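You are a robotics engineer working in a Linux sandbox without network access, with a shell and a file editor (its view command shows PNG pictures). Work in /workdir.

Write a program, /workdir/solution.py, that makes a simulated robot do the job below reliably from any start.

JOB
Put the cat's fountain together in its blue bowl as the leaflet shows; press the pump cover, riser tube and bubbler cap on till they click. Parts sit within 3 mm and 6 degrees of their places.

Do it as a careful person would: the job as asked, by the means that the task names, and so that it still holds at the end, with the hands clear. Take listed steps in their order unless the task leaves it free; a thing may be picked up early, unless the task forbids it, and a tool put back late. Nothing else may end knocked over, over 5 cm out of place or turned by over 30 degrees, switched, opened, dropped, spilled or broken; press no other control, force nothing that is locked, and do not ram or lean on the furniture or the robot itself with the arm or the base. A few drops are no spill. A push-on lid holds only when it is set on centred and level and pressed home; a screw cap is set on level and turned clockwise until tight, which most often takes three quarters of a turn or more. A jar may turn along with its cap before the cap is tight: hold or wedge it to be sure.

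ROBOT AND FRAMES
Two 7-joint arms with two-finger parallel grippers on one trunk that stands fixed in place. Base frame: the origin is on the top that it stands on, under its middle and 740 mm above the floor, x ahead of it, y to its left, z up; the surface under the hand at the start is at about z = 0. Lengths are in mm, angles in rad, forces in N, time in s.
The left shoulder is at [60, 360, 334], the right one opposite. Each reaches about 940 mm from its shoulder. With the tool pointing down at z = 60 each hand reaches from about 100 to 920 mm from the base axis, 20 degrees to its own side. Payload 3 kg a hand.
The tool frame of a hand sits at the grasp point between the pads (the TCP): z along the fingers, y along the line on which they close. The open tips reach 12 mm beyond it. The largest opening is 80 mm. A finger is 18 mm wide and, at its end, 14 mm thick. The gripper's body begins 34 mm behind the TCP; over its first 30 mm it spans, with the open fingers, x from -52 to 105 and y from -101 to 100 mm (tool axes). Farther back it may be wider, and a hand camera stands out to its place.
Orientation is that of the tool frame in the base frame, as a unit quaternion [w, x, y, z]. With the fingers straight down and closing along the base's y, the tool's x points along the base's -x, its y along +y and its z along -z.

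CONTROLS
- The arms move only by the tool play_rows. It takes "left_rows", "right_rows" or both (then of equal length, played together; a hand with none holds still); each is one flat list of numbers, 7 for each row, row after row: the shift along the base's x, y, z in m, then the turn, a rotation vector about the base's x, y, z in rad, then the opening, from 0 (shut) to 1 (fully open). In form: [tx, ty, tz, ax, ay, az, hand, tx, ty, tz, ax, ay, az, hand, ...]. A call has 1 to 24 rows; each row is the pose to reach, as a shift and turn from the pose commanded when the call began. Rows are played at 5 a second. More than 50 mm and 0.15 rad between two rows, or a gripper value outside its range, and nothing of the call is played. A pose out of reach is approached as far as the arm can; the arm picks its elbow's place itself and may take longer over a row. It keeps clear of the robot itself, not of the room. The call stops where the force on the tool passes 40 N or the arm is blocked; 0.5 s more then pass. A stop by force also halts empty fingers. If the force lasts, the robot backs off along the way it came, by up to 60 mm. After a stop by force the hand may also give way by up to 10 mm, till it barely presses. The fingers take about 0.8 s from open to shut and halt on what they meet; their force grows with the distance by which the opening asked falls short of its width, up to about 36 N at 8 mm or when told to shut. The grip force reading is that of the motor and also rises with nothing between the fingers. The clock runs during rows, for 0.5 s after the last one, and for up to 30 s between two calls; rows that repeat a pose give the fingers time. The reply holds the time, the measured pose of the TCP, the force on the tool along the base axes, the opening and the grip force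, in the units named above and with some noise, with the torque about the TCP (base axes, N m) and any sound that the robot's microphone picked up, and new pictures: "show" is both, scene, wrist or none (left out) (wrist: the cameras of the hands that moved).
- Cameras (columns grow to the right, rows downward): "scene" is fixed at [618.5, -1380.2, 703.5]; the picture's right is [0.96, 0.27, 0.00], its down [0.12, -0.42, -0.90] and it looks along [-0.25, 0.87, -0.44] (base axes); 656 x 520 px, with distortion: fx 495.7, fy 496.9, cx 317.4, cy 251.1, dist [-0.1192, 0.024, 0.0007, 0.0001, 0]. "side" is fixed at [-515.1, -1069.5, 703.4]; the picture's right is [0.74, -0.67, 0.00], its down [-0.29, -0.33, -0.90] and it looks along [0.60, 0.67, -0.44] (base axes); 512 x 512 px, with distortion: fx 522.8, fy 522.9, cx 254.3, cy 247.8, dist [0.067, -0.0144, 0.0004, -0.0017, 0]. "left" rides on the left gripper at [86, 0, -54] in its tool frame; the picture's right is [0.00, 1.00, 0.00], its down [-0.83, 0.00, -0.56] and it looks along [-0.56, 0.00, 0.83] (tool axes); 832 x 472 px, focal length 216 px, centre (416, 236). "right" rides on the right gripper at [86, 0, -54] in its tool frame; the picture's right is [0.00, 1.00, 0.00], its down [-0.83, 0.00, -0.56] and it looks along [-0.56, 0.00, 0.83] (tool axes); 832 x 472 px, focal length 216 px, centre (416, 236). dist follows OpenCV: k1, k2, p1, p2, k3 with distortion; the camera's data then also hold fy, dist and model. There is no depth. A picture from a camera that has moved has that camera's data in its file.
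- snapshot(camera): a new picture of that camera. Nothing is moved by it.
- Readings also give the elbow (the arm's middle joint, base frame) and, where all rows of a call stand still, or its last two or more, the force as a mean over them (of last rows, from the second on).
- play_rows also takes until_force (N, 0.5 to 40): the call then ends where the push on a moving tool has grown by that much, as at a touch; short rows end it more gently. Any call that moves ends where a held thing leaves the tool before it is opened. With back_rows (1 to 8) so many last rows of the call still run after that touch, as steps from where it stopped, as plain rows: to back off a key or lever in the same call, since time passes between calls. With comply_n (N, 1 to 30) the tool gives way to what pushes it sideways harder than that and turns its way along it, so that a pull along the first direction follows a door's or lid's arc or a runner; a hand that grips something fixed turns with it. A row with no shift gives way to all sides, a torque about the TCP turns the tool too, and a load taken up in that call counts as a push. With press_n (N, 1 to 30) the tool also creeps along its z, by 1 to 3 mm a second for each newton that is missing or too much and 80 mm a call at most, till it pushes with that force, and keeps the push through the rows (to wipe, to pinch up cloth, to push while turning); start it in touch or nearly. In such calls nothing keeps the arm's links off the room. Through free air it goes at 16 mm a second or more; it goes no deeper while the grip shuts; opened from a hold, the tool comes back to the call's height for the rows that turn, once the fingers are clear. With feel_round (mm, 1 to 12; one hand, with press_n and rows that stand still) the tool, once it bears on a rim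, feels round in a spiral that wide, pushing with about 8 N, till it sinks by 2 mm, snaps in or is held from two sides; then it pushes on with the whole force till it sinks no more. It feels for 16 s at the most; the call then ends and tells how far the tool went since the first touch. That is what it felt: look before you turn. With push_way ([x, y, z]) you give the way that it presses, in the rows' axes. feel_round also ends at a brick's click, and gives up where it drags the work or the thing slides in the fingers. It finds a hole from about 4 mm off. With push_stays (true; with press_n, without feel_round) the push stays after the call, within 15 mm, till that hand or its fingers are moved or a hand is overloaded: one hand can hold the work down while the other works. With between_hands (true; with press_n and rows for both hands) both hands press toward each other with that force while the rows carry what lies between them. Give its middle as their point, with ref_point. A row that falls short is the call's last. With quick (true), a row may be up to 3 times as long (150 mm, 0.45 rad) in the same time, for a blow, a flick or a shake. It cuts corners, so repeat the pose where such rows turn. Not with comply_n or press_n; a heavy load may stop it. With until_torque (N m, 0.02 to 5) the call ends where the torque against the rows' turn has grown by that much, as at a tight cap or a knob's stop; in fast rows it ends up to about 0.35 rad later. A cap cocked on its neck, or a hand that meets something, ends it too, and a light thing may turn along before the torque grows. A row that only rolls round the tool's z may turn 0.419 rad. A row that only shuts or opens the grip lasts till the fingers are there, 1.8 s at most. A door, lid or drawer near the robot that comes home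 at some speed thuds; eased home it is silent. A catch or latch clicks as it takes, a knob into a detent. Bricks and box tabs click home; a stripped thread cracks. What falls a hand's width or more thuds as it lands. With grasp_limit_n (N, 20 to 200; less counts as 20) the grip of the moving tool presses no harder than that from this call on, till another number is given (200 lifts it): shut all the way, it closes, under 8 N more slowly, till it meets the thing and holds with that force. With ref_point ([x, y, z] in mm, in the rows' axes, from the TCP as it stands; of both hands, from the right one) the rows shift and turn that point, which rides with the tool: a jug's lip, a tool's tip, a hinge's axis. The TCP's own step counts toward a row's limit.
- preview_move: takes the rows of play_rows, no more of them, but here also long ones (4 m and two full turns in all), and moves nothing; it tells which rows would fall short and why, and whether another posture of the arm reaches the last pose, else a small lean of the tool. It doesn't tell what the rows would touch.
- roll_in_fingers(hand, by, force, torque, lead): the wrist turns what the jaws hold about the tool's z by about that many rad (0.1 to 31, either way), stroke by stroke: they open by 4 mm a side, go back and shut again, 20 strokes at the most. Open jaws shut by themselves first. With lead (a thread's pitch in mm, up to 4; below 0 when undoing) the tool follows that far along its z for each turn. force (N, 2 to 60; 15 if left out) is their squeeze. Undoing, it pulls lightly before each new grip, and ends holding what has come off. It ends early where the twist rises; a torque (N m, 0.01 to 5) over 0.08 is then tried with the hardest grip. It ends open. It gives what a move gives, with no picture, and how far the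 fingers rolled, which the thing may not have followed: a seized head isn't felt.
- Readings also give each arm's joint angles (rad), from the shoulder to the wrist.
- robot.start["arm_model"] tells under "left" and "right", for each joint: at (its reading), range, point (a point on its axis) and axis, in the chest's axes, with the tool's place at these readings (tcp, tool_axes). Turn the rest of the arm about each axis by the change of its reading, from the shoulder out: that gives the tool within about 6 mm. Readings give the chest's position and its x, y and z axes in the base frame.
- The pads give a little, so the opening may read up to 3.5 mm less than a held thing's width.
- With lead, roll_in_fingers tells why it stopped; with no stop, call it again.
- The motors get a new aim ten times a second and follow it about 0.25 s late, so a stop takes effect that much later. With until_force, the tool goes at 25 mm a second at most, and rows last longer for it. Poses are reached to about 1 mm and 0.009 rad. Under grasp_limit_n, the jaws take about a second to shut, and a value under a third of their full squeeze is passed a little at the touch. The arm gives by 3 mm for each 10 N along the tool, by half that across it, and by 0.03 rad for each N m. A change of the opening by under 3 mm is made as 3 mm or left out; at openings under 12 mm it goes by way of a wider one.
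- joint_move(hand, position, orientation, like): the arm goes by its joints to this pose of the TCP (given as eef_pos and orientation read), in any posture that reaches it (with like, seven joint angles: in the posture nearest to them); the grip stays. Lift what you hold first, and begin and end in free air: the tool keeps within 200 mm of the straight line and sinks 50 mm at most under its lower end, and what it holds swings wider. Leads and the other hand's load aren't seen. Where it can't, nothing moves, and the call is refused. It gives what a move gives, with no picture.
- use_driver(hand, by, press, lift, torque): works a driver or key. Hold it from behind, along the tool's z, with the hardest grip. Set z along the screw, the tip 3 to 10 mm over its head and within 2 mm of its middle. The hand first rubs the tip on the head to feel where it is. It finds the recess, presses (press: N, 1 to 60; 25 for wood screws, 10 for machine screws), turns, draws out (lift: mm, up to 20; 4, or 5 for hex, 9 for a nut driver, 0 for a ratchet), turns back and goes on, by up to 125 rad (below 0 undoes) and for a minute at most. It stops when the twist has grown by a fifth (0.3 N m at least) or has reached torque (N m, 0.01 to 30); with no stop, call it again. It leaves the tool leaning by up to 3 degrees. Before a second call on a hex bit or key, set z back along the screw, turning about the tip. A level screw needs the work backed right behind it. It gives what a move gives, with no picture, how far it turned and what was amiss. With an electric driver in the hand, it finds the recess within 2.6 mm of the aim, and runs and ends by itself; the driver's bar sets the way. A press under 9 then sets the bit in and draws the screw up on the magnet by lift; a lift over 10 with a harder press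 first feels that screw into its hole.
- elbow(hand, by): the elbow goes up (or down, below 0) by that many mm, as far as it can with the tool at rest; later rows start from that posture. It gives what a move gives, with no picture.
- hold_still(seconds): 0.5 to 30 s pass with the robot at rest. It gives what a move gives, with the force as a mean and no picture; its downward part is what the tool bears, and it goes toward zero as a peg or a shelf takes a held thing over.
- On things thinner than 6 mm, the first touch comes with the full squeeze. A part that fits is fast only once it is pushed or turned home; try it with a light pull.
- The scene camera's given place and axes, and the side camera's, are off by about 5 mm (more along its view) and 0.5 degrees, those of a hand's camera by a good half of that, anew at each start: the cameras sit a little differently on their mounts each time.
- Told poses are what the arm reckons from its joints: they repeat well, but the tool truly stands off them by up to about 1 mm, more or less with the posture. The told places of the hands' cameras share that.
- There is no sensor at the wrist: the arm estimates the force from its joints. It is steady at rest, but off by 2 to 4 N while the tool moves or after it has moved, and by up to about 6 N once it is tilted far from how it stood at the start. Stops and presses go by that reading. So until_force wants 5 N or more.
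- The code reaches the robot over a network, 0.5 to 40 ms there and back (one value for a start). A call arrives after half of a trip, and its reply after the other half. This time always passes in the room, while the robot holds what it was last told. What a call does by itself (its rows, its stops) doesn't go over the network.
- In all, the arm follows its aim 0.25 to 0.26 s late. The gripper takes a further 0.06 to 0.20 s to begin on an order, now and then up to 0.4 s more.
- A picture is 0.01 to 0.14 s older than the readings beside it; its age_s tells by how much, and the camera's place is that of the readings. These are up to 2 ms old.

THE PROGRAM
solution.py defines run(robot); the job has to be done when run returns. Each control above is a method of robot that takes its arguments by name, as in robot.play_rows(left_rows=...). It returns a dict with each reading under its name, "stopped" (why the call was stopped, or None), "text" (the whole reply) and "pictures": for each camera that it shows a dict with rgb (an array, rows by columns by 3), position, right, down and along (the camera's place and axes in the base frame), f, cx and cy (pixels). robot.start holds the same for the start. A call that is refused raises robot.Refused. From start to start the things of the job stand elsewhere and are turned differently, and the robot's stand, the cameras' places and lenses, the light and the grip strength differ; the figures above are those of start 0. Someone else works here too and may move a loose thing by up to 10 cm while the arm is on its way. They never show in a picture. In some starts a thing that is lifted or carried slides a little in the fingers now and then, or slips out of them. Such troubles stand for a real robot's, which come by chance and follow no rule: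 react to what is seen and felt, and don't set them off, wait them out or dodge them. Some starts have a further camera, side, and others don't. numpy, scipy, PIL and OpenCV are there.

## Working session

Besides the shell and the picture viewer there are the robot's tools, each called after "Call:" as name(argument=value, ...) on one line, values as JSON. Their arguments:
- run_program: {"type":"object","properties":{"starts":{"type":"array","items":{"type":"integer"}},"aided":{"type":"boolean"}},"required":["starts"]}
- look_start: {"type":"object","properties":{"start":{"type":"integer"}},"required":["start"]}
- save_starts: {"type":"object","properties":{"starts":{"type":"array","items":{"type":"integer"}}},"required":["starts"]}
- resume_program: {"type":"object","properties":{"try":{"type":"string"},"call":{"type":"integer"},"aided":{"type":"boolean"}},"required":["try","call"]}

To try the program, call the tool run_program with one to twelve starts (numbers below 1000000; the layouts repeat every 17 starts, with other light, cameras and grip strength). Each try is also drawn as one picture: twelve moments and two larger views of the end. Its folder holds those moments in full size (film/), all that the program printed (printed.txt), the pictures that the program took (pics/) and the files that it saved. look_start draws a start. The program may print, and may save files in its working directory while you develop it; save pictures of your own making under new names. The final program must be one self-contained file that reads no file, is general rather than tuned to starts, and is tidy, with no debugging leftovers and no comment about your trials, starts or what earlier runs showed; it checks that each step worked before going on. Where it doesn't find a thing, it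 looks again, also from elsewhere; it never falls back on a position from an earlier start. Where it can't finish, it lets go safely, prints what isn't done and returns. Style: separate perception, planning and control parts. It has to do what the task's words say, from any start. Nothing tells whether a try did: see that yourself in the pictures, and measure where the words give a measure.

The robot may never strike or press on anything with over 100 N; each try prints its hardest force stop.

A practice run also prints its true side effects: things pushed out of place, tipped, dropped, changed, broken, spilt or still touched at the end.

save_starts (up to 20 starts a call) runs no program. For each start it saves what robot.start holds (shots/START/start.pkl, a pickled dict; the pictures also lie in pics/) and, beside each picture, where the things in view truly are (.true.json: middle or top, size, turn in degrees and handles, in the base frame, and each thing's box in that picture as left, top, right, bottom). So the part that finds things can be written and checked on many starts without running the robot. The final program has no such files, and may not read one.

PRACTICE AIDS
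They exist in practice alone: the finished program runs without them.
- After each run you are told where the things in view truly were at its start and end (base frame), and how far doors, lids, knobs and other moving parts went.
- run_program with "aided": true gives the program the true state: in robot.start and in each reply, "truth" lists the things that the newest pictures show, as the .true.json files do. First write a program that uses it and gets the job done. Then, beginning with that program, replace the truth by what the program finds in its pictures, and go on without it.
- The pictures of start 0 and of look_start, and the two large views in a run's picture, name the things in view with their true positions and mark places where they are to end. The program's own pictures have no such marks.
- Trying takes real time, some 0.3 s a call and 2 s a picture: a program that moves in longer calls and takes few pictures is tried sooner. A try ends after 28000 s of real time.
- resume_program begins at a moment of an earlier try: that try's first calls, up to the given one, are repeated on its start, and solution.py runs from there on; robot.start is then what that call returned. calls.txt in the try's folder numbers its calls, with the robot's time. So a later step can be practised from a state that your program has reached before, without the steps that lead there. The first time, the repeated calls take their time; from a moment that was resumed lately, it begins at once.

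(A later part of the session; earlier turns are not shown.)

```bash
cd /workdir && cat src/d2_handling.py src/e_control.py
```

```text
def rings_of(thing):
    """Upright rings and cylinders that cover a thing."""
    kind, (x, y, z) = thing.kind, thing.pose.at
    if kind is BOWL:
        return [(x, y, 86.8, 92, -100, 60), (x, y, 77.8, 92, -100, 36), solid(x, y, 80, 6), solid(x, y, 19.5, 12)]
    if thing.tilt < 0.2:
        return [solid(x, y, radius, z + top) for radius, top in kind.bulk]
    radius, length = kind.shape.radius, kind.shape.height
    stations = thing.pose.to_outer(np.linspace(0, length, int(length / radius) + 2)[:, None] * UP)
    return [solid(x, y, radius, z + radius * np.sin(thing.tilt)) for x, y, z in stations]


@dataclass
class Table:
    """What stands where: the bowl with what is fitted in it, and the loose things."""
    leaflet_x: float = 500.0
    fitted: list = field(default_factory=list)
    loose: list = field(default_factory=list)
    unexplained: np.ndarray = field(default_factory=lambda: np.zeros((0, 3)))

    def things(self, without=None):
        return [thing for thing in self.fitted + self.loose if thing is not without]

    def find(self, kind):
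        return next((thing for thing in self.things() if thing.kind is kind), None)

    def is_bare(self, place, radius):
        return np.count_nonzero(apart(self.unexplained, place) < radius) < 4 + radius / 6

    def in_bowl(self, place):
        return apart(place, self.find(BOWL).middle) < BOWL.shape.radius

    def update(self, thing, seen):
        for things in (self.fitted, self.loose):
            things[:] = [seen if other is thing else other for other in things]

    def move_bowl(self, place):
        """Note a new place of the bowl; what is fitted in it goes along."""
        shift = (place - self.find(BOWL).pose.at) * (1, 1, 0)
        self.fitted = [thing.shifted(shift) for thing in self.fitted]

    def seat_of(self, part):
        """Where a part belongs; the holder's wells go to the left and right, as in the leaflet."""
        guide, bowl = self.find(part.guide).pose, self.find(BOWL).pose
        places = [bowl.at + side * guide.axes @ WELL_AT.at for side in (1, -1)] if part is CARTRIDGE else [guide.at]
        place = next(place for place in places
                     if not any(other.kind is part and apart(place, other.middle) < 20 for other in self.fitted))
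        return upright((*place[:2], part.seat), np.pi / 2)


@dataclass
class Station:
    """Where a part is taken or set down.

    way lists shifts from the frame, along which the hand comes in; joints is its posture at the first of them.
    """
    frame: Pose
    way: list
    joints: np.ndarray


@dataclass
class Transfer:
    """One grip on a part, from one station to another."""
    grip: Pose
    take: Station
    put: Station


class Handling:
    """Chooses viewpoints, grips and stations."""
    TURNS = np.radians(np.arange(0, 360, 15))
    SIDE_HOLDS = [(0.65, 2), (0.65, 6), (0.35, 6), (0.65, 9), (0.1, 9)]
    HIGHEST_THING = RISER.shape.height

    def __init__(self, planner, table, other_arm):
        self.planner, self.table, self.other_arm = planner, table, other_arm

    def around(self, opening, without=None, held=None):
        """The surroundings of the open hand, or of the hand with a thing that is given in the tool frame."""
        hand = hand_points(opening)
        if held:
            skin = np.vstack([circle(radius, z, 16) for radius, top in held.kind.bulk for z in (0, top)])
            hand = np.vstack([hand, held.pose.to_outer(skin)])
        rings = [ring for thing in self.table.things(without) for ring in rings_of(thing)]
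        return Surroundings(rings, self.table.leaflet_x, self.other_arm, hand)

    def aloft(self):
        """The surroundings of an open hand that keeps above whatever may stand on the table."""
        around = self.around(FULL_OPENING)
        return replace(around, rings=around.rings + [solid(0, 0, 2000, self.HIGHEST_THING)], travel_gap=12.0)

    def posture(self, poses, near):
        """The best posture for any of these poses above the table, or None."""
        best = self.planner.best_path([[pose] for pose in poses], self.aloft(), near)

    def shows(self, tool, target, thing):
        """Whether nothing but a thing itself stands between the camera and a point of it."""
        rings = self.around(FULL_OPENING, thing).rings + self.planner.foot[1:]
        ray = np.linspace(tool.to_outer(CAMERA_AT), target, 40)
        return gap_to_rings(ray[np.linalg.norm(ray - target, axis=1) > 24], rings).min() > 6

    @staticmethod
    def aimed_at(target, distance, headings, leans):
        """Poses of the tool in which the camera looks at a point from a distance."""
        turns = [tool_axes(heading, np.radians(lean)) for heading in headings for lean in leans]
        return [Pose(target - axes @ (CAMERA_AT + distance * CAMERA_ALONG), axes) for axes in turns]

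    def viewpoint(self, thing, near, earlier=()):
        """A posture in which the camera has a close and new view of a thing, a free one if possible; or None."""
        poses = [pose for pose in self.aimed_at(thing.middle, 155 + thing.kind.size, self.TURNS, (-44, -34, -24, -14, 0))
                 if all(np.linalg.norm(pose.to_outer(CAMERA_AT) - view.camera.at) > 90 for view in earlier)]
        free = [pose for pose in poses if self.shows(pose, thing.middle, thing)]
        joints = self.posture(free, near)
        return self.posture(poses, near) if joints is None else joints

    def _station(self, choices, grip, around, near, least_gap=1.5):
        """The best among several (frame, way) choices, or None."""
        paths = []
        for frame, way in choices:
            corners = [frame.shifted(step).carrying(grip) for step in (*way, 0 * UP)]
            paths.append(corners[:1] + [pose for a, b in zip(corners, corners[1:]) for pose in a.line_to(b, 7)])
        best = self.planner.best_path(paths, around, near, least_gap)
        return best and Station(*choices[best[0]], best[1])

    def _above(self, part, place):
        """The rise that takes the fingers off a part at a place, and the part off what it is sunk in or threaded on."""
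        tops = [other.pose.at[2] + other.kind.shape.height for other in self.table.fitted
                if apart(other.middle, place) < (BOWL.shape.radius if other.kind is BOWL else 20)]
        return max(max(tops, default=0) + 9 - place[2], part.rise) * UP

    def _take(self, thing, pose, turns, grip, near):
        """The hand arrives where the camera sees the part."""
        part, above = thing.kind, self._above(thing.kind, pose.at)
        frames = [pose.carrying(upright((0, 0, 0), turn)) for turn in turns]
        choices = [(frame, [above, 12 * UP]) for frame in frames if self.table.in_bowl(pose.at)
                   or self.shows(frame.shifted(above).carrying(grip), pose.to_outer(part.tips * UP), thing)]
        return self._station(choices, grip, self.around(part.opening, thing), near)

    def _put(self, thing, seat, turns, grip, near):
        """A wide part arrives to one side of its seat, so that the camera can see past it."""
        part, above = thing.kind, self._above(thing.kind, seat.at)
        frames = [seat.carrying(upright((0, 0, 0), turn)) for turn in turns]
        if part.wide:
            choices = [(frame, [above + side * frame.axes[:, 1], above]) for frame in frames for side in (110, -110)]
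        else:
            choices = [(frame, [above]) for frame in frames]
        return self._station(choices, grip, self.around(part.width + 8, thing), near)

    def is_clear(self, thing, frame, grip):
        """Whether the open hand has room to grip a thing in this frame."""
        poses = [frame.shifted(z * UP).carrying(grip) for z in (0, thing.kind.rise)]
        room, foot = self.planner.hand_gaps(poses, self.around(thing.kind.opening, thing))
        return room.min() > 1 and foot.min() > 0.5

    def fitting(self, thing, near):
        """A transfer of an upright part to its seat, or None."""
        part, seat = thing.kind, self.table.seat_of(thing.kind)
        inward = self.table.find(BOWL).pose.at - seat.at
        for grip in map(part.grip, part.leans):
            turns = list(np.arctan2(inward[1], inward[0]) - yaw_of(seat) + np.radians([0, 10, -10, 20, -20])
                         if part is CARTRIDGE else self.TURNS)
            while put := self._put(thing, seat, turns, grip, near):
                turn = yaw_of(put.frame) - yaw_of(seat)
                if take := self._take(thing, thing.pose, [turn, turn + np.pi] if part is HOLDER else self.TURNS,
                                      grip, put.joints):
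                    return Transfer(grip, take, put)
                turns = [other for other in turns if part is HOLDER and np.cos(other - turn) < 0.999]
        return None

    def _handy_spots(self, thing, near):
        """Free spots on the table, the nearest first, from which a part can be taken with its own grip."""
        part = thing.kind
        rings = self.around(FULL_OPENING, thing).rings + self.planner.foot[1:]
        for reach in (25, 45, 70, 100, 130, 160, 200, 240, 280):
            for spot in thing.middle * (1, 1, 0) + circle(reach, 0, 16):
                if (gap_to_rings(spot[None] + 3 * UP, rings) > part.size + 15
                        and self.table.is_bare(spot, part.size + 15)
                        and all(self._take(thing, upright(spot + shift), self.TURNS, part.grip(part.leans[0]), near)
                                for shift in (0, *circle(8, 0, 4)))):
                    yield spot

    def _stand(self, thing, grip, near):
        """A station at which a part that is held with this grip can be stood on the table, or None."""
        around = self.around(thing.kind.opening, thing)
        stations = (self._station([(upright(spot, turn), [50 * UP]) for turn in self.TURNS], grip, around, near)
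                    for spot in islice(self._handy_spots(thing, near), 20))
        return next(filter(None, stations), None)

    def _slight_take(self, thing, near):
        """A grip and a station for lifting a part out of a tight place, or None.

        The way out draws back as it rises, which unfolds the arm.
        """
        part, around = thing.kind, self.around(thing.kind.opening, thing)
        inward = thing.pose.to_inner(self.planner.foot_centre)
        frames = [thing.pose.carrying(upright((0, 0, 0), np.arctan2(inward[1], inward[0]) + turn)) for turn in self.TURNS]
        for grip in (part.slight_grip(lean, reach) for reach in (14, 10, 6.5) for lean in (-45, -55, -35, -62, 20)):
            backs = [-unit(frame.carrying(grip).axes[:, 2] * (1, 1, 0)) for frame in frames]
            choices = [(frame, [65 * UP + 20 * back, 25 * UP + 4 * back]) for frame, back in zip(frames, backs)]
            if station := self._station(choices, grip, around, near, least_gap=3.0):
                return grip, station
        return None

    def staging(self, thing, near):
        """A transfer to a handy spot for a part that cannot be taken as it must be held, or None."""
        if thing.fallen:
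            return self._righting(thing, near)
        if not (found := self._slight_take(thing, near)):
            return None
        grip, take = found
        put = self._stand(thing, grip, take.joints)
        return put and Transfer(grip, take, put)

    def _tippings(self, thing, pose, near, tip=True):
        """Ways to take a fallen part at a pose: a grip, a station, and the tilt at which to set it down.

        With tip, the wrist stands a lying part up, or lays an upturned one on its side, and gravity may do the rest.
        """
        part, lying, around = thing.kind, Thing(thing.kind, pose), self.around(thing.kind.opening, thing)
        headings = self.TURNS if np.sin(lying.tilt) < 0.2 else [np.arctan2(*pose.axes[1::-1, 2])]
        tilts = (np.pi / 2 * (lying.tilt > 2) + np.array([0, 0.1, 0.2, 0.3])[:1 if part is RISER else 4]
                 if tip else [lying.tilt])
        leans = sorted(np.radians(np.arange(-60, 46, 5)), key=abs)
        for tilt, hold, lean, side in product(tilts, self.SIDE_HOLDS, leans, (1, -1)):
            grip = part.side_grip(lean + side * lying.tilt, *hold)
            landing = part.resting(0 * UP, 0.0, side * tilt).carrying(grip)
            if landing.axes[2, 2] > -0.5 or landing.to_outer(around.hand)[:, 2].min() < 2.5:
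                continue
            frames = [part.resting(lying.spot, heading + np.pi * (side < 0), side * lying.tilt) for heading in headings]
            way = [(75 if self.table.in_bowl(pose.at) else 50) * UP]
            if station := self._station([(frame, way) for frame in frames], grip, around, near):
                yield grip, station, side * tilt

    def _righting(self, thing, near):
        """A transfer that stands a fallen part up, or else leaves it lying better for that; or None."""
        part, around = thing.kind, self.around(thing.kind.opening, thing)
        for tip in (True, False):
            ways = list(islice(self._tippings(thing, thing.pose, near, tip), 3))
            spots = islice(self._handy_spots(thing, near), 0, 24 if ways else 0, 2)
            for spot, (grip, take, tilt) in ((spot, way) for spot in spots for way in ways):
                choices = [(part.resting(spot, turn, tilt), [50 * UP]) for turn in self.TURNS]
                while put := self._station(choices, grip, around, take.joints):
                    if abs(tilt) < 0.5 or any(self._tippings(thing, put.frame, put.joints)):
                        return Transfer(grip, take, put)
                    choices = [choice for choice in choices if choice[0] is not put.frame]
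        return None

    def sliding(self, shift, near):
        """A station at which the hand, holding the bowl's rim, has slid it by a shift; or None.

        It holds the bowl at the front or else at the back if it can, so that the bowl does not swing round.
        """
        bowl = self.table.find(BOWL)
        rings = [ring for thing in self.table.loose for ring in rings_of(thing)] + self.planner.foot[1:]
        track = np.linspace(bowl.pose.at, bowl.pose.at + shift, 8) + 2 * UP
        gaps = np.minimum(gap_to_rings(track, rings), self.table.leaflet_x - track[:, 0]) - BOWL.shape.radius
        if gaps.min() < min(gaps[0] - 1, 6) or not self.table.is_bare(track[-1], BOWL.shape.radius):
            return None
        ahead, around = np.arctan2(shift[1], shift[0]) - np.pi / 2, self.around(RIM_OPENING, bowl)
        stations = (self._station([(upright(track[-1] * (1, 1, 0), ahead + turn), [30 * UP - shift, -shift])
                                   for turn in turns], RIM_GRIP, around, near, least_gap=3.0)
                    for turns in (self.TURNS[[0, 1, -1]], self.TURNS[[11, 12, 13]], self.TURNS))
        return next(filter(None, stations), None)

    def making_room(self, thing, near):
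        """The least shift of the bowl after which a part beside it can be lifted out, or None."""
        bowl = self.table.find(BOWL).pose.at
        if self.table.in_bowl(thing.middle):
            return None
        for distance in (45, 70, 95):
            shifts = sorted(circle(distance, 0, 24), key=lambda shift: -apart(bowl + shift, thing.middle))[:10]
            free = (shift for shift in shifts if self.sliding(shift, near))
            for shift in islice(free, 2):
                table = replace(self.table)
                table.move_bowl(bowl + shift)
                after = Handling(self.planner, table, self.other_arm)
                if (any(after._tippings(thing, thing.pose, near, tip=False)) if thing.fallen
                        else after._slight_take(thing, near)):
                    return shift
        return None


# ======================================================================================
# Control
# ======================================================================================

class Blocked(Exception):
    """The robot will not go to a posture."""

    def __init__(self, joints):
        super().__init__()
        self.joints = joints


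def clicked(reply):
    return bool(re.search(r"heard:.*(snap|click)", reply["text"]))


class Arm:
    """Moves one arm and keeps its latest readings."""
    MOST_ROWS = 24

    def __init__(self, robot, side, readings):
        self.robot, self.side, self.readings = robot, side, readings
        self.kinematics = Kinematics(robot.start["arm_model"][side], robot.start["chest position"])
        self.opening = self.width

    def _reading(self, name):
        return np.array(self.readings[f"{self.side}_{name}"], float)

    @property
    def joints(self):
        return self._reading("joint angles")

    @property
    def width(self):
        return float(self._reading("grip_width"))

    @property
    def grips(self):
        """Whether the fingers press on something between them."""
        return self.width > 2 and self._reading("gripper_force") > 0.8

    @property
    def balls(self):
        return arm_balls(self.kinematics, self.joints)

    @property
    def pose(self):
        turn = Rotation.from_quat(np.roll(self._reading("orientation"), -1))
        return Pose(self._reading("eef_pos"), turn.as_matrix())

    def _rows(self, poses):
        here, grip = self.pose, float(np.clip(self.opening / FULL_OPENING, 0, 1))
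        rows = [np.r_[shift / 1000, turn, grip] for shift, turn in map(here.step_to, poses)]
        return {f"{self.side}_rows": np.concatenate(rows).tolist()}

    def _note(self, reply):
        self.readings.update(reply)
        return reply

    def _false_alarm(self, reply):
        """Whether a move was stopped for a lost load that is still in the fingers, as a soft one may be."""
        return "held thing left" in (reply["stopped"] or "") and self.grips

    def play(self, poses, **options):
        """Lead the tool through poses, one row each."""
        return self._note(self.robot.play_rows(**self._rows(poses), **options))

    def follow(self, corners, spacing=15.0, **options):
        """Lead the tool straight from one pose to the next, until something stops it."""
        poses = [pose for a, b in zip([self.pose, *corners], corners) for pose in a.line_to(b, spacing)]
        while True:
            rows, poses = poses[:self.MOST_ROWS], poses[self.MOST_ROWS:]
            reply = self.play(rows, **options)
            if self._false_alarm(reply):
                poses = rows[np.argmin([np.linalg.norm(row.at - self.pose.at) for row in rows]):][1:] + poses
            elif reply["stopped"]:
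                return reply
            if not poses:
                return reply

    def press_till_click(self):
        """Push down ever harder; whether a click was heard."""
        return any(clicked(self.play([self.pose] * 8, press_n=force, push_way=[0, 0, -1])) for force in (17, 23, 30))

    def move_joints(self, joints):
        """Go straight in joint space, in pieces short enough to keep the way known and to be accepted."""
        start = self.joints
        goals = list(np.linspace(joints, start, int(np.abs(joints - start)[:6].max() / 1.0) + 1, endpoint=False))
        while goals:
            pose = self.kinematics.tool(goals[-1])
            turn = np.roll(Rotation.from_matrix(pose.axes).as_quat(), 1)
            try:
                reply = self._note(self.robot.joint_move(
                    hand=self.side, position=pose.at.tolist(), orientation=turn.tolist(), like=goals[-1].tolist()))
            except self.robot.Refused as refusal:
                if np.abs(goals[-1] - start).max() < 0.15:
                    raise Blocked(goals[-1]) from refusal
                goals.append((goals[-1] + start) / 2)
                continue
            if self._false_alarm(reply):
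                continue
            if reply["stopped"]:
                raise Trouble(f"the {self.side} arm was stopped on its way: {reply['stopped']}")
            start = goals.pop()

    def set_opening(self, opening, **options):
        self.opening = opening
        return self.play([self.pose], **options)

    def grasp(self, openings):
        """Close to one opening after the other, until the fingers hold something."""
        for opening in openings:
            self.set_opening(opening, grasp_limit_n=40)
            self.opening = min(opening, self.width)
            if self.grips:
                return

    def snapshot(self):
        return self.robot.snapshot(camera=self.side)["pictures"][self.side]
```

```bash
cd /workdir && cat src/f_job.py
```

```text
# ======================================================================================
# The job
# ======================================================================================

class Job:
    """Ties perception, planning and control together."""
    ATTEMPTS = 7
    PARKING = Pose(np.array([400.0, 300.0, 250.0]), tool_axes(0.0))
    FOLDED = np.array([0, 0, 0, 2.8, 2.7, -0.3, 0])
    LOOKOUTS = [(100, -300), (260, -360), (260, -60), (260, 240), (100, 280)]
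    MORE_LOOKOUTS = [(20, 400), (380, 120), (200, 60), (380, -200), (170, -170), (20, -420)]
    NUDGES = [(0, 0), (0, 0), (1.3, 0), (-1.3, 0), (0, 1.3), (0, -1.3), (2.6, 0), (-2.6, 0)]

    def __init__(self, robot):
        readings = dict(robot.start)
        self.idle_arm, self.arm = Arm(robot, "left", readings), Arm(robot, "right", readings)
        self.planner, self.table = Planner(self.arm.kinematics), Table()
        self.handling = Handling(self.planner, self.table, self.idle_arm.balls)
        self.mount = Pose(np.zeros(3))
        self.survey = self.held = self.grip = self.haven = self.bowl_home = None
        self.at_bowl = self.FOLDED

    @property
    def to_do(self):
        return STEPS[max(len(self.table.fitted) - 1, 0):]

    def run(self):
        try:
            self.persist(self.prepare, lambda: None)
            while self.to_do:
                self.persist(self.install, self.recover)
        except Trouble:
            print("Not done:", ", ".join(part.name for part in self.to_do))
        else:
            print("The fountain is assembled.")
        self.withdraw()

    def persist(self, step, remedy):
        for attempt in range(self.ATTEMPTS):
            try:
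                if attempt:
                    remedy()
                return step()
            except Trouble as trouble:
                print(f"{(self.to_do or [BOWL])[0].name}: {trouble}")
        raise Trouble

    # ---- getting about ----

    def travel(self, joints, around, arm=None, level=False):
        arm = arm or self.arm
        planner = self.planner if arm is self.arm else Planner(arm.kinematics)
        if joints is None:
            raise Trouble("no posture of the arm suits")
        for attempt in range(10):
            way = planner.route(arm.joints, joints, around, level and attempt < 5)
            try:
                for posture in way or ():
                    arm.move_joints(posture)
            except Blocked as blocked:
                planner.refused.append(blocked.joints)
                continue
            if way:
                return
        raise Trouble("the arm finds no way")

    def carry(self, station):
        around = replace(self.handling.around(self.held.kind.width, held=self.held), travel_gap=12.0)
        level = abs(self.arm.pose.axes[2] @ station.frame.carrying(self.grip).axes[2]) > 0.95
        self.travel(station.joints, around, level=level)
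        self.check_grip()

    def park_idle_arm(self):
        around = replace(self.handling.aloft(), other_arm=self.arm.balls)
        choice = Planner(self.idle_arm.kinematics).posture_for([self.PARKING], around, self.idle_arm.joints)
        self.travel(choice and choice[1], around, self.idle_arm)
        self.handling.other_arm = self.idle_arm.balls

    def withdraw(self):
        try:
            self.free_hand()
            self.travel(self.lookout(self.LOOKOUTS[1]), self.handling.aloft())
        except Trouble as trouble:
            print("Could not withdraw:", trouble)

    # ---- looking ----

    def look(self):
        return View(self.arm.snapshot(), self.arm.pose, self.arm.width, self.mount)

    def look_from(self, joints):
        self.travel(joints, self.handling.aloft())
        return self.look()

    def lookout(self, place):
        """A posture that has the camera straight above a place, which is given from the arm's foot."""
        headings = np.arctan2(place[1], place[0]) / 2 + np.radians([0, 20, -20, 40, -40])
        target = np.r_[self.arm.kinematics.shoulder[:2] + place, 0]
        return self.handling.posture(self.handling.aimed_at(target, 280, headings, [-34]), self.arm.joints)

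    def look_round(self, lookouts, earlier=()):
        postures = (self.lookout(place) for place in lookouts)
        views = [*earlier, *(self.look_from(joints) for joints in postures if joints is not None)]
        self.survey = Survey(views, self.arm.kinematics.shoulder)
        self.table.leaflet_x = self.survey.leaflet_x

    def examine(self, part, place):
        """Look from two sides how a part rests near a place."""
        guess, views = Thing(part, part.resting(place, 0.0, 0.0)), []
        for _ in range(2):
            views.append(self.view_of(guess, views))
        return likeliest_rest(views, part, place, self.table.things())

    def search(self, part):
        """Look closely wherever a part may have fallen."""
        places = self.survey.traces(part, self.table.things())[:4]
        if part is self.to_do[0]:
            places.insert(2, self.table.seat_of(part).at)
        for place in places:
            seen = self.examine(part, place)
            if seen.support > CLEARLY_SEEN:
                self.table.loose.insert(0, seen)
                return

    def take_stock(self, unsure=None):
        """Find the loose things; where some are missing, look closely, and from elsewhere too."""
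        wanted = [STAND, *self.to_do]
        for lookouts in ((), self.MORE_LOOKOUTS):
            self.look_round(lookouts, self.survey.views)
            self.table.loose = self.survey.inventory(wanted, self.table.loose, self.table.fitted, unsure)
            for part in lacking(self.to_do, self.table.loose):
                self.search(part)
            if not lacking(wanted, self.table.loose):
                break
        self.table.unexplained = self.survey.unexplained(self.table.things())

    def prepare(self):
        """Make room, find the bowl, calibrate the camera on it, and find the parts."""
        self.park_idle_arm()
        self.look_round(self.LOOKOUTS)
        if not (bowl := self.survey.find_bowl()):
            self.look_round(self.MORE_LOOKOUTS, self.survey.views)
            bowl = self.survey.find_bowl()
        if not bowl:
            raise Trouble("the bowl is not to be seen")
        place, views = bowl.pose.at, []
        inward = self.arm.kinematics.shoulder - place
        for turn, back in ((0, 0), (1.4, 0), (-1.4, 0), (0, 60)):
            pose = upright(place, np.arctan2(inward[1], inward[0]) + turn).carrying(
                Pose(np.array([-back, 0, 96]), tool_axes(0.0)))
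            views.append(self.look_from(self.handling.posture([pose], self.arm.joints if views else self.FOLDED)))
        mount, bowl = calibrate(views, bowl)
        if bowl.support < SEEN:
            raise Trouble("the bowl is not where it was seen")
        self.mount, self.table.fitted, self.at_bowl = mount, [bowl], self.arm.joints
        for view in self.survey.views:
            view.mount_at(mount)
        self.take_stock()

    def confirm(self, thing, view):
        """Measure a loose thing from nearby."""
        seen = track(view, thing, self.table.things(thing), (7, 7, 0), STANDING, any_turn=True)
        if seen.support < SEEN:
            self.table.loose.remove(thing)
            raise Trouble("it is not where it was seen")
        self.table.update(thing, seen)
        return seen

    def watch_bowl(self, view, hiding, span=6):
        """Measure the bowl, if enough of it shows; gives the height at which the table seems to be."""
        bowl = self.table.find(BOWL)
        others = self.table.things(bowl) + hiding
        if not measurable(view, bowl, others):
            return 0 * UP
        seen = track(view, bowl, others, (span, span, 0), LEVEL)
        if seen.support < GLIMPSED:
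            raise Trouble("the bowl is not where it was seen")
        self.table.move_bowl(seen.pose.at)
        return seen.pose.at[2] * UP

    def watch_held(self, view):
        """Measure how the held part sits in the fingers; gives it in the base frame."""
        part = self.held.kind
        shape = Squashed(part.shape, view.opening + 1.2) if part.soft else part.shape
        guess = Thing(replace(part, shape=shape), view.tool.carrying(self.held.pose))
        seen = track(view, guess, self.table.things(), (9, 9, 13))
        pose = seen.pose if seen.support > SEEN else guess.pose
        self.held = Thing(part, view.tool.inverse().carrying(pose))
        return Thing(part, pose)

    def aim(self):
        """Look at the held part, the bowl and the part's guide; gives the seat."""
        self.check_grip()
        part, view = self.held.kind, self.look()
        hiding = [self.watch_held(view)]
        lift = self.watch_bowl(view, hiding)
        guide = self.table.find(part.guide)
        others = self.table.things(guide) + hiding
        if part.guide not in (BOWL, HOLDER) and measurable(view, guide, others):
            seen = sight([view], guide.shifted(lift), (0, 0, 0), STANDING, others)
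            if seen.support > 0.5:
                self.table.update(guide, seen.shifted((guide.pose.at - seen.pose.at) * UP))
        return self.table.seat_of(part).shifted(lift)

    # ---- handling ----

    def holds(self):
        return self.held and self.arm.grips and -9 < self.arm.width - self.held.kind.width < 7

    def check_grip(self):
        if not self.holds():
            raise Trouble("it slipped out of the fingers")

    def foot(self):
        return self.arm.pose.to_outer(self.held.pose.at)

    def tool_for(self, axes, foot, top=UP):
        """The pose of the tool, near the given axes, that has the part's foot at a place and its top up, or as given."""
        axes = Rotation.align_vectors(top, axes @ self.held.pose.axes[:, 2])[0].as_matrix() @ axes
        return Pose(foot - axes @ self.held.pose.at, axes)

    def approach(self, station, opening):
        self.arm.set_opening(opening)
        self.travel(station.joints, self.handling.around(opening))

    def come_down(self, corners):
        """Lead the open fingers from the first pose to the last, or back again if they are stopped."""
        self.arm.follow(corners[1:], 8.0, until_force=10)
        if np.linalg.norm(self.arm.pose.at - corners[-1].at) > 2.5:
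            self.arm.follow(corners[-2::-1])
            raise Trouble("something is in the fingers' way")

    def take(self, thing, station, grip):
        """Come down on a part, grip it and lift it."""
        part, tool = thing.kind, station.frame.carrying(grip)
        corners = [tool.shifted(step) for step in station.way]
        self.come_down([*corners, tool])
        self.arm.grasp((part.width - 3, part.width - 6) if part.soft else (0,))
        spin = upright((0, 0, 0), yaw_of(station.frame.inverse().carrying(thing.pose)) if part.shape.period else 0)
        self.held, self.grip = Thing(part, grip.inverse().carrying(spin)), grip
        if not self.holds():
            self.let_go(part.opening, corners[::-1])
            raise Trouble("the fingers missed it")
        self.table.loose.remove(thing)
        self.arm.follow(corners[::-1], 10.0)
        self.check_grip()

    def let_go(self, opening, corners):
        """Open and draw back; gives the part as it was left."""
        left = replace(self.held, pose=self.arm.pose.carrying(self.held.pose))
        self.held = None
        self.arm.set_opening(opening)
        self.arm.follow(corners, 10.0)
        return left

    def set_down(self):
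        """Put the held part down in the place that is kept free for it."""
        part, frame = self.held.kind, self.haven.frame
        self.carry(self.haven)
        self.watch_held(self.look())
        tool = self.tool_for(frame.carrying(self.grip).axes, frame.at, frame.axes[:, 2])
        self.arm.follow([tool.shifted(10 * UP)], until_force=10)
        self.arm.follow([tool.shifted(-0.8 * UP)], 2.0, until_force=6)
        self.check_grip()
        left = self.let_go(part.opening, [tool.shifted(self.haven.way[0])])
        if not left.fallen:
            left = Thing(part, upright((*left.pose.at[:2], Thing(part, frame).spot[2]), yaw_of(left.pose)))
        self.table.loose.insert(0, left)

    def view_of(self, thing, earlier=()):
        """A close picture of a thing, from wherever the camera has a free view of it."""
        return self.look_from(self.handling.viewpoint(thing, self.arm.joints, earlier))

    def slide_bowl(self, shift):
        """Hold the bowl by its rim and slide it along the table."""
        if not (station := self.handling.sliding(shift, self.arm.joints)):
            raise Trouble("there is no way to slide the bowl")
        self.approach(station, RIM_OPENING)
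        self.watch_bowl(self.look(), [])
        place = self.table.find(BOWL).pose.at
        tool = upright(place, yaw_of(station.frame)).carrying(RIM_GRIP)
        self.come_down([tool.shifted(30 * UP), tool.shifted(18 * UP), tool])
        self.arm.set_opening(0, grasp_limit_n=20)
        if 1 < self.arm.width < 9:
            self.arm.follow([tool.shifted(shift)], 6.0, until_force=15)
            self.table.move_bowl(place + self.arm.pose.at - tool.at)
        self.arm.set_opening(RIM_OPENING)
        self.arm.follow([self.arm.pose.shifted(30 * UP)])
        self.watch_bowl(self.look(), [], span=22)

    def return_bowl(self):
        """Slide the bowl back if it was slid aside, as soon as the way is free."""
        for _ in range(3):
            if self.bowl_home is None:
                return
            shift = self.bowl_home - self.table.find(BOWL).pose.at
            if np.linalg.norm(shift) < 15:
                self.bowl_home = None
            elif self.handling.sliding(shift, self.arm.joints):
                self.slide_bowl(shift)

    def stage(self, thing):
        """Bring a part nearer to standing in a handy place, or else slide the bowl out of the way for that."""
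        if thing.fallen:
            self.table.loose.remove(thing)
            thing = self.examine(thing.kind, thing.spot)
            if thing.support < CLEARLY_SEEN:
                raise Trouble("it is not where it was seen")
            self.table.loose.insert(0, thing)
        else:
            thing = self.confirm(thing, self.view_of(thing))
        if transfer := self.handling.staging(thing, self.arm.joints):
            self.haven = transfer.put
            self.approach(transfer.take, thing.kind.opening)
            self.take(thing, transfer.take, transfer.grip)
            self.set_down()
        elif (shift := self.handling.making_room(thing, self.arm.joints)) is not None:
            if self.bowl_home is None:
                self.bowl_home = self.table.find(BOWL).pose.at
            self.slide_bowl(shift)
        else:
            raise Trouble("there is no way to grip it")

    def fetch(self, part):
        """Take a part as it must be held; gives the station at its seat."""
        for _ in range(9):
            thing = next((thing for thing in self.table.loose if thing.kind is part), None)
            if not thing:
                raise Trouble("it is not to be seen")
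            if thing.fallen or not (transfer := self.handling.fitting(thing, self.at_bowl)):
                self.stage(thing)
                continue
            self.approach(transfer.take, part.opening)
            seen = self.confirm(thing, self.look())
            shift = (seen.pose.at - thing.pose.at) * (1, 1, 0)
            self.haven = replace(transfer.take, frame=transfer.take.frame.shifted(shift))
            if self.handling.is_clear(seen, self.haven.frame, transfer.grip):
                self.take(seen, self.haven, transfer.grip)
                return transfer.put
        raise Trouble("there is no room to grip it")

    def insert(self, station):
        """Lower the held part into its seat, with small changes of aim if it is blocked, and press it home."""
        part, axes = self.held.kind, station.frame.carrying(self.grip).axes
        seat = self.aim()
        entry = (part.entry - part.seat) * UP
        steps = [*station.way, entry + 8 * UP] if len(station.way) > 1 else [entry + 8 * UP]
        self.arm.follow([self.tool_for(axes, seat.at + step) for step in steps], 10.0, until_force=10)
        for nudge in self.NUDGES:
            seat = self.aim().shifted(station.frame.axes[:, :2] @ nudge)
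            self.arm.follow([self.tool_for(axes, seat.at + entry + 3 * UP)])
            spacing = max(1.5, (entry[2] + 5) / 22)
            reply = self.arm.follow([self.tool_for(axes, seat.at - 1.5 * UP)], spacing, until_force=15)
            self.check_grip()
            if self.foot()[2] < seat.at[2] + 2.5 and (not part.clicks or clicked(reply) or self.arm.press_till_click()):
                return
            self.arm.follow([self.tool_for(axes, self.foot() * (1, 1, 0) + (part.entry + 8) * UP)], 6.0)
        raise Trouble("it does not go into its seat")

    def check_seated(self, left):
        """Look, from two sides if need be, whether a part that was let go sits in its place."""
        part = left.kind
        for look in (self.look, lambda: self.view_of(left)):
            view = look()
            seen = track(view, left, self.table.things())
            off = seen.pose.at - self.watch_bowl(view, [seen]) - self.table.seat_of(part).at
            if seen.support > SEEN and np.linalg.norm(off) < 2.7 and seen.tilt < np.radians(4.5):
                self.table.fitted.append(Thing(part, upright((*seen.pose.at[:2], part.seat), yaw_of(seen.pose))))
                return
        self.table.loose.insert(0, seen)
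        raise Trouble("it does not sit in its place")

    def install(self):
        part = self.to_do[0]
        station = self.fetch(part)
        self.carry(station)
        self.at_bowl = self.arm.joints
        self.insert(station)
        self.check_seated(self.let_go(part.width + 8, [self.arm.pose.shifted(station.way[-1])]))
        self.return_bowl()

    # ---- after a mishap ----

    def free_hand(self):
        """Rise, and set down what the hand still holds."""
        self.arm.follow([self.arm.pose.shifted(max(110 - self.arm.pose.at[2], 10) * UP)], until_force=15)
        if self.holds():
            self.set_down()
        self.held = None
        self.arm.set_opening(FULL_OPENING)

    def recover(self):
        self.free_hand()
        self.look_round(self.LOOKOUTS)
        bowl, *contents = self.table.fitted
        seen = self.survey.check(bowl, contents)
        if seen.support < SEEN:
            seen = max(seen, self.survey.check(bowl, contents, 110.0), key=lambda fit: fit.support)
            self.table.move_bowl(seen.pose.at)
        self.take_stock(next((part for part in self.to_do[:1] if not part.wide), None))


def run(robot):
    Job(robot).run()
```

```bash
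cd /workdir && cat dev/main.py dev/drop.py dev/rec.py dev/lg.sh dev/core.py dev/ed.py
```

```text
# ---- development only: logging of the job ----
import functools, traceback, sys
def tshort(t):
    if t is None: return None
    if isinstance(t, Thing): return '%s %s tilt%.1f s%.2f' % (t.kind.name.split()[-1][:5], np.round(t.pose.at, 1), np.degrees(t.tilt), t.support)
    if isinstance(t, Pose): return str(np.round(t.at, 1))
    if isinstance(t, Transfer): return 'lean %.0f h %.0f %.0f roll %.0f put %s q %s %s' % (np.degrees(np.arctan2(t.grip.axes[0, 2], -t.grip.axes[2, 2])), np.degrees(yaw_of(t.take.frame)), np.degrees(yaw_of(t.put.frame)), np.degrees(np.arccos(t.take.frame.axes[2, 2].clip(-1, 1))), np.round(t.put.frame.at), t.take.joints, t.put.joints)
    if isinstance(t, (list, tuple)): return '; '.join(str(tshort(u)) for u in t)
    return str(t)[:60]
REC = [None]; JOB = [None]
def logged(owner, name, show=None, tag=False):
    f = getattr(owner, name) if owner else globals()[name]
    @functools.wraps(f)
    def g(*a, **k):
        r = REC[0]
        if tag: r.tag = name + '_' + (JOB[0].to_do[0].name.split()[-1] if JOB[0].to_do else '')
        t0 = time.time(); out = f(*a, **k)
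        if show: r.note(name, show(out, *a), *(['%.0fs' % (time.time() - t0)] if time.time() - t0 > 3 else []))
        return out
    setattr(owner, name, g) if owner else globals().__setitem__(name, g)
def tr(kind):
    T = REC[0].truth; ns = ['c1', 'c2'] if kind is CARTRIDGE else ['fountain bowl'] if kind is BOWL else [kind.name]
    return ' '.join('T%s z%s t%s' % (T[n]['centre'][:2], T[n]['foot_top_z'][0], T[n].get('tilt')) for n in ns if n in T)
_look = Job.look
def look(s):
    r = REC[0]; r.extra = dict(mount=m6(s.mount).tolist(), held=s.held and (s.held.kind.name, m6(s.held.pose).tolist()),
        things=[(t.kind.name, m6(t.pose).tolist()) for t in s.table.things()])
    r.tag = sys._getframe(1 + 2 * (sys._getframe(1).f_code.co_name == 'look_from' and sys._getframe(2).f_code.co_name == 'view_of')).f_code.co_name + '_' + (s.to_do[0].name.split()[-1] if s.to_do else '')
    return _look(s)
Job.look = look
_sight = sight; LAST = []
def sight(*a, **k):
    out = _sight(*a, **k); LAST.append(out); del LAST[:-5]; return out
logged(None, 'calibrate', lambda o, *a: '%s %s' % (m6(o[0]), tshort(o[1])))
logged(Survey, 'inventory', lambda o, *a: tshort(o))
logged(Handling, 'fitting', lambda o, s, t, *a: '===== %s %s' % (tshort(t), tshort(o)))
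logged(Handling, 'staging', lambda o, *a: tshort(o))
logged(Handling, 'making_room', lambda o, *a: o)
logged(Job, 'slide_bowl', lambda o, s, *a: tshort(LAST[-2:]) + tr(BOWL))
logged(Planner, 'route', lambda o, s, a, b, ar, lv=False: '%s %s' % (o and len(o), lv))
logged(Job, 'examine', lambda o, s, k, p: '%s -> %s %s | %s' % (p.round(), tshort(o), o.middle.round(), tr(k)))
logged(Job, 'confirm', lambda o, *a: tshort(o) + ' ' + tr(o.kind))
logged(Job, 'watch_held', lambda o, s, v: '%s in grip %s %s s%.2f %.2f' % (o.kind.name.split()[-1][:5], s.grip.carrying(s.held.pose).at, tiltof(s.grip.carrying(s.held.pose)), LAST[-2].support, LAST[-1].support))
logged(Job, 'aim', lambda o, s: tshort(o) + ' | ' + tshort([l for l in LAST[-3:] if l.kind.name != s.held.kind.name]))
logged(Job, 'check_seated', lambda o, s, l: tshort([x for x in LAST if x.kind is l.kind]) + ' ' + tr(l.kind))
_T = Trouble.__init__
def _init(s, *a):
    _T(s, *a); REC[0] and REC[0].note('!!!!! TROUBLE', *a, '| last:', tshort(LAST[-2:]))
Trouble.__init__ = _init
_install = Job.install
def install(s):
    save(s, 'pre'); _install(s)
    if len(s.table.fitted) > UPTO: raise StopIteration
def save(s, tag):
    pickle.dump(dict(mount=m6(s.mount), fitted=[(t.kind.name, m6(t.pose)) for t in s.table.fitted], loose=[(t.kind.name, m6(t.pose)) for t in s.table.loose], leaflet_x=s.table.leaflet_x, at_bowl=s.at_bowl), open('state_%d_%d.pkl' % (len(s.table.fitted) - 1, REC[0].n), 'wb'))
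Job.install = install
UPTO = 99
def run(robot):
    REC[0] = Recorder(robot); JOB[0] = j = Job(REC[0]); t0 = time.time()
    try: j.run()
    except StopIteration: pass
    except Exception: print(traceback.format_exc()[-900:])
    print('real %.0f s, robot %.0f s' % (time.time() - t0, REC[0].state['time']))

# ---- development only: let parts fall on purpose, to practise the recovery ----
DROPPED = []; DICE = np.random.default_rng(int(time.time() * 1000) % 100000)
_carry = Job.carry
def carry(s, station):
    n = len(s.table.fitted)
    if station is not s.haven and n not in DROPPED and DICE.random() < SHARE.get(s.held.kind.name.split()[-1], 0.6):
        DROPPED.append(n)
        around = replace(s.handling.around(s.held.kind.width, held=s.held), travel_gap=12.0)
        way = s.planner.route(s.arm.joints, station.joints, around, True)
        if way:
            way = [s.arm.joints] + way; u = DICE.uniform(*ALONG) * (len(way) - 1); k = int(u)
            for q in way[1:k + 1] + [way[k] + (u - k) * (way[k + 1] - way[k])]: s.arm.move_joints(q)
            p = s.arm.pose; d = unit((station.frame.at - p.at) * (1, 1, 0))
            s.arm.opening = s.held.kind.width + 8
            s.arm.play([p.shifted(d * 8 * i + UP * i) for i in (1, 2, 3)])
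            print('DROP', s.held.kind.name, p.at.round()); REC[0].note('DROP', s.held.kind.name, p.at.round())
            raise Trouble('dropped')
    return _carry(s, station)
Job.carry = carry
SHARE = {'holder': 0.3, 'disc': 0.3}; ALONG = (0.1, 0.7)


# ---- development only: recorder ----
import pickle, time
np.set_printoptions(precision=2, suppress=True, linewidth=170)
class Recorder:
    def __init__(s, robot):
        s._r = robot; s.start = robot.start; s.Refused = robot.Refused; s.n = 0; s.state = {}; s.truth = {}; s.tag = ''; s.log = []; s.extra = {}
        s._upd(robot.start)
    def _upd(s, r):
        s.state.update({k: v for k, v in r.items() if k.startswith(('left_', 'right_', 'time'))})
        for t in r.get('truth', []):
            if 'size' in t:
                n = t['name']
                if n == 'charcoal cartridge':
                    ks = [m for m in ('c1', 'c2') if m in s.truth]
                    d = [np.linalg.norm(np.subtract(s.truth[m]['centre'], t['centre'])) for m in ks]
                    n = 'c%d' % (len(ks) + 1) if len(ks) < 2 and min(d + [99]) > 20 else ks[int(np.argmin(d))]
                s.truth[n] = t
    def __getattr__(s, name):
        f = getattr(s._r, name)
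        def call(**kw):
            s.n += 1
            try: r = f(**kw)
            except s.Refused as e:
                s.log.append((s.n, name, 'REFUSED %s' % e, np.round(kw.get('like', 0), 2))); s._flush(); raise
            s._upd(r)
            if name == 'snapshot':
                pic = r['pictures'][kw['camera']]
                nm = 's%03d_%s' % (s.n, s.tag or kw['camera'])
                cv2.imwrite(nm + '.png', pic['rgb'][:, :, ::-1])
                pickle.dump({**s.state, 'truth': r.get('truth'), 'cam': {k: v for k, v in pic.items() if k != 'rgb'}, 'hand': kw['camera'], **s.extra}, open(nm + '.pkl', 'wb'))
                s.log.append((s.n, name, nm))
            else:
                h = kw.get('hand') or ('left' if 'left_rows' in kw else 'right')
                extra = [l for l in r['text'].split('\n') if not l.startswith(('left_', 'right_', 'chest', 'time', 'truth', 'right joints allow', 'head pan', 'stopped in', 'stops so', 'left joints allow'))]
                opts = {k: v for k, v in kw.items() if k not in ('left_rows', 'right_rows', 'hand', 'position', 'orientation', 'like')}
                st = s.state
                s.log.append((s.n, name, h[0], 't', st['time'], st[h + '_eef_pos'], 'q', np.round(st[h + '_joint angles'], 2).tolist(), 'F', st[h + '_force'], 'w', st[h + '_grip_width'], st[h + '_gripper_force'], opts or '', (r['stopped'] or '')[:90], extra or ''))
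            s._flush()
            return r
        return call
    def _flush(s):
        with open('log.txt', 'a') as f:
            for l in s.log: print(*l, file=f)
        s.log = []

    def note(s, *a):
        s.log.append(('   #',) + a); s._flush()
def m6(p): return np.r_[p.at, 100 * Rotation.from_matrix(p.axes).as_rotvec()]
def tiltof(p): return np.degrees(p.axes[:2, 2])
#!/bin/bash
# short log: notes and calls with options.  usage: lg.sh RUNPREFIX [width]
f=runs/$1/log.txt
grep -v -e ' snapshot ' $f | grep -e '#' -e '{' -e REFUSED -e stopped -e heard -e short | sed -E "s/ q \[[^]]*\] F/ F/; s/play_rows r //; s/  +/ /g; s/\[ /[/g; s/'//g; s/, push_way: \[0, 0, -1\]//" | cut -c1-${2:-200}
import glob,pickle,time,sys
sys.path.insert(0,"/workdir")
for _f in sorted(glob.glob('/workdir/src/*.py')): exec(compile(open(_f).read(),_f,'exec'))
np.set_printoptions(precision=2,suppress=True,linewidth=170)
def mountp(m): return Pose(np.array(m[:3],float),Rotation.from_rotvec(np.array(m[3:6])/100).as_matrix())
def m6(p): return np.r_[p.at,100*Rotation.from_matrix(p.axes).as_rotvec()]
def view(f,mount=None):
    f=f[:-4];d=pickle.load(open(f+'.pkl','rb'));c=d['cam'];c['rgb']=cv2.imread(f+'.png')[:,:,::-1].copy();h=d.get('hand','right')
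    v=View(c,Pose(np.array(d[h+'_eef_pos']),Rotation.from_quat(np.roll(d[h+'_orientation'],-1)).as_matrix()),d[h+'_grip_width'],mount or d.get('mount') and mountp(d['mount']) or Pose(np.zeros(3)));v.d=d;v.name=f;return v
def zoom(v,target,span,draws=(),n=380,gam=1):
    a=np.asarray(target,float)-v.camera.at;D=np.linalg.norm(a);a/=D
    r=unit(np.cross(a,[0,0,1.]));cam=Pose(v.camera.at,np.c_[r,np.cross(a,r),a]);f=n*D/span
    x,y=np.meshgrid(np.arange(n)-n/2+.5,np.arange(n)-n/2+.5)
    im=sample(v.rgb,v.project(cam.to_outer(np.stack([x,y,0*x+f],-1))));im=(255*(np.clip(im,0,255)/255.)**gam).astype(np.uint8)
    for k,t in enumerate(draws):
        P=cam.to_inner(t.pose.to_outer(v.edges_of(t.kind.shape,t.pose,[d for d in draws if d is not t],spacing=span/50*v.focal/D)[0]))
        for u in P[:,:2]/P[:,2:]*f+n/2-.5: cv2.circle(im,tuple(np.int32(np.round(u))),1,[(255,0,0),(0,255,0),(255,255,0),(0,255,255),(255,0,255)][k%5],-1)
    return im
def put(ims,k,out='/workdir/pics/a.png'):
    ims=[np.uint8(np.clip(i,0,255)) for i in ims]
    while len(ims)%k: ims.append(np.zeros_like(ims[0]))
    cv2.imwrite(out,np.vstack([np.hstack(ims[i:i+k]) for i in range(0,len(ims),k)])[:,:,::-1])
def tilt(p): return np.degrees(np.arccos(np.clip(p.axes[2,2],-1,1)))
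KN={p.name:p for p in [BOWL,STAND]+STEPS}
def sub(f, a, b):
    f = '/workdir/' + (f if '/' in f else 'src/' + f)
    s = open(f).read(); assert s.count(a) == 1, (f, a, s.count(a)); open(f, 'w').write(s.replace(a, b))
def between(f, a, z, b):
    f = '/workdir/' + (f if '/' in f else 'src/' + f)
    s = open(f).read(); assert s.count(a) == 1, (f, a, s.count(a)); i = s.index(a); j = s.index(z, i + 1) if z else len(s)
    open(f, 'w').write(s[:i] + b + s[j:])
```

```bash
cd /workdir && for s in 2 7 13; do echo == $s; cat runs/024_start$s/printed.txt; done; grep -n -A14 'fitting ===== sleev' runs/024_start2/log.txt | grep -v 'route' | sed -E "s/ q \[[^]]*\] F/ F/" | cut -c1-220 | head -60
```

```text
== 2
DROP pump motor [ 247. -274.   78.]
pump motor: dropped
DROP pump cover [ 276. -216.   63.]
pump cover: dropped
foam sleeve: it slipped out of the fingers
foam sleeve: it slipped out of the fingers
foam sleeve: it slipped out of the fingers
foam sleeve: it slipped out of the fingers
foam sleeve: it slipped out of the fingers
foam sleeve: it slipped out of the fingers
DROP foam sleeve [ 319. -522.   99.]
foam sleeve: dropped
Not done: foam sleeve, riser tube, filter holder, charcoal cartridge, charcoal cartridge, drinking disc, spout cup, bubbler cap
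real 472 s, robot 447 s
== 7
impeller: the arm finds no way
foam sleeve: it slipped out of the fingers
DROP foam sleeve [ 342. -431.  114.]
foam sleeve: dropped
foam sleeve: it is not to be seen
foam sleeve: it is not to be seen
foam sleeve: it is not to be seen
foam sleeve: it is not to be seen
foam sleeve: it is not to be seen
Not done: foam sleeve, riser tube, filter holder, charcoal cartridge, charcoal cartridge, drinking disc, spout cup, bubbler cap
real 940 s, robot 935 s
== 13
foam sleeve: the fingers missed it
DROP riser tube [ 368. -604.  120.]
riser tube: dropped
riser tube: it is not to be seen
riser tube: it is not to be seen
riser tube: it is not to be seen
riser tube: it is not to be seen
riser tube: it is not to be seen
riser tube: it is not where it was seen
Not done: riser tube, filter holder, charcoal cartridge, charcoal cartridge, drinking disc, spout cup, bubbler cap
real 943 s, robot 950 s
300:   # fitting ===== sleev [ 184.1 -545.9    0. ] tilt0.0 s0.75 lean 0 h -135 -90 roll 0 put [ 315. -393.    6.] q [-1.2   0.25  0.41  2.75  2.56 -0.18 -1.02] [-0.84  0.23  0.85  2.65  2.67 -0.38 -1.13]
301-207 play_rows r t 299.1 [314.2, -393.1, 78.5] F [-1.8, -0.5, -1.8] w 66.8 0.0   
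303-208 joint_move r t 300.4 [342.0, -457.1, 143.4] F [-1.2, -1.0, 0.2] w 66.8 0.1   
304-209 joint_move r t 301.7 [183.8, -546.0, 48.2] F [-1.0, -0.6, 0.2] w 66.8 0.1   
305-210 snapshot s210_fetch_sleeve
306-   # confirm sleev [ 184.2 -545.8    0.2] tilt0.0 s0.74 T[184.0, -546.0] z0.0 t0
307-211 play_rows r t 303.3 [183.8, -546.0, 24.9] F [-1.8, 0.8, 0.8] w 66.8 0.0 {'until_force': 10}  
308-212 play_rows r t 304.2 [183.8, -546.0, 25.0] F [-1.9, 0.7, 1.0] w 52.0 1.1 {'grasp_limit_n': 40}  
309-213 play_rows r t 305.5 [185.1, -545.7, 48.8] F [-1.6, 0.3, 0.0] w 52.0 0.6   
310-   # !!!!! TROUBLE it slipped out of the fingers | last: sleev [ 184.2 -545.8    0.2] tilt0.0 s0.74; sleev [ 184.2 -545.8    0.2] tilt0.0 s0.74
311-214 play_rows r t 308.5 [184.7, -545.9, 110.0] F [-0.3, -0.5, -0.2] w 52.0 1.0 {'until_force': 15}  
313-215 joint_move r t 310.6 [184.5, -546.2, 49.1] F [-1.4, 0.0, -0.4] w 52.0 0.6   
314-   # !!!!! TROUBLE it slipped out of the fingers | last: sleev [ 184.2 -545.8    0.2] tilt0.0 s0.74; sleev [ 184.2 -545.8    0.2] tilt0.0 s0.74
--
347:   # fitting ===== sleev [ 197.3 -547.5   -0.2] tilt0.4 s0.63 lean 0 h -75 -90 roll 0 put [ 315. -393.    6.] q [-1.17  0.26  0.42  2.74  2.53 -0.19 -1.99] [-0.84  0.23  0.85  2.65  2.67 -0.38 -1.13]
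348-239 play_rows r t 346.5 [191.3, -542.1, 110.4] F [0.0, -0.4, -0.2] w 67.0 0.1   
350-240 joint_move r t 348.1 [269.6, -495.0, 158.8] F [-1.1, -1.3, -1.1] w 67.0 0.0   
351-241 joint_move r t 350.0 [375.8, -543.1, 202.2] F [-4.0, -0.7, 0.0] w 67.0 0.1   
352-242 joint_move r t 351.9 [377.7, -700.6, 239.2] F [-2.5, -2.3, -0.6] w 67.0 0.1   
353-243 joint_move r t 353.8 [338.8, -732.8, 217.5] F [-2.6, -0.5, -0.6] w 67.0 0.1   
354-244 joint_move r t 355.7 [261.7, -685.0, 161.6] F [-1.1, -1.3, 0.4] w 67.0 0.1   
355-245 joint_move r t 357.6 [189.5, -698.2, 134.9] F [-0.6, -1.2, -0.3] w 67.0 0.1   
356-246 joint_move r t 359.6 [201.0, -636.3, 95.1] F [-2.0, 0.2, -0.1] w 67.0 0.2   
357-247 joint_move r t 360.6 [197.5, -546.7, 49.5] F [-0.7, -0.1, -0.5] w 67.0 0.1   
358-248 snapshot s248_fetch_sleeve
359-   # confirm sleev [ 198.  -547.4   -0. ] tilt0.4 s0.71 T[197.0, -547.0] z0.0 t0
360-249 play_rows r t 362.3 [197.8, -547.2, 23.2] F [-1.1, -0.6, -1.1] w 67.0 0.1 {'until_force': 10}  
361-250 play_rows r t 363.2 [197.8, -547.2, 23.2] F [-1.0, -0.7, -0.7] w 52.2 0.9 {'grasp_limit_n': 40}  
--
410:   # fitting ===== sleev [ 212.3 -541.5   -0.4] tilt0.2 s0.60 lean 0 h -90 -90 roll 0 put [ 315. -393.    6.] q [-1.13  0.28  0.44  2.72  2.53 -0.2  -1.67] [-0.84  0.23  0.85  2.65  2.67 -0.38 -1.13]
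411-282 play_rows r t 418.2 [199.1, -550.1, 110.8] F [-0.7, 0.6, -0.4] w 67.0 0.1   
413-283 joint_move r t 420.1 [398.4, -613.1, 150.7] F [-2.1, -0.7, 0.6] w 67.0 0.1   
414-284 joint_move r t 421.7 [432.8, -634.5, 157.6] F [-2.8, -1.7, -0.6] w 67.0 0.1   
415-285 joint_move r t 423.4 [418.9, -675.6, 152.7] F [-2.2, -0.4, -0.3] w 67.0 0.0   
416-286 joint_move r t 425.0 [395.8, -776.0, 234.3] F [-2.7, -2.0, 0.0] w 67.0 0.1   
417-287 joint_move r t 426.9 [323.5, -826.8, 288.7] F [-1.8, -2.8, 0.9] w 67.0 0.0   
418-288 joint_move r t 428.6 [262.1, -810.9, 307.3] F [-2.0, -2.2, -0.6] w 67.0 0.1   
419-289 joint_move r t 430.4 [212.3, -541.3, 49.2] F [-1.1, 0.8, -0.7] w 67.0 0.1   
420-290 snapshot s290_fetch_sleeve
421-   # confirm sleev [ 212.  -541.2   -0.5] tilt0.2 s0.72 T[212.0, -542.0] z0.0 t0
422-291 play_rows r t 432.1 [211.8, -541.3, 23.2] F [-1.5, -0.2, -0.4] w 67.0 0.0 {'until_force': 10}  
423-292 play_rows r t 433.3 [211.9, -541.4, 23.3] F [-1.3, -0.2, -0.4] w 52.8 1.9 {'grasp_limit_n': 40}  
424-293 play_rows r t 434.6 [211.5, -541.3, 49.1] F [-0.8, -1.0, -1.1] w 52.8 2.0   
```

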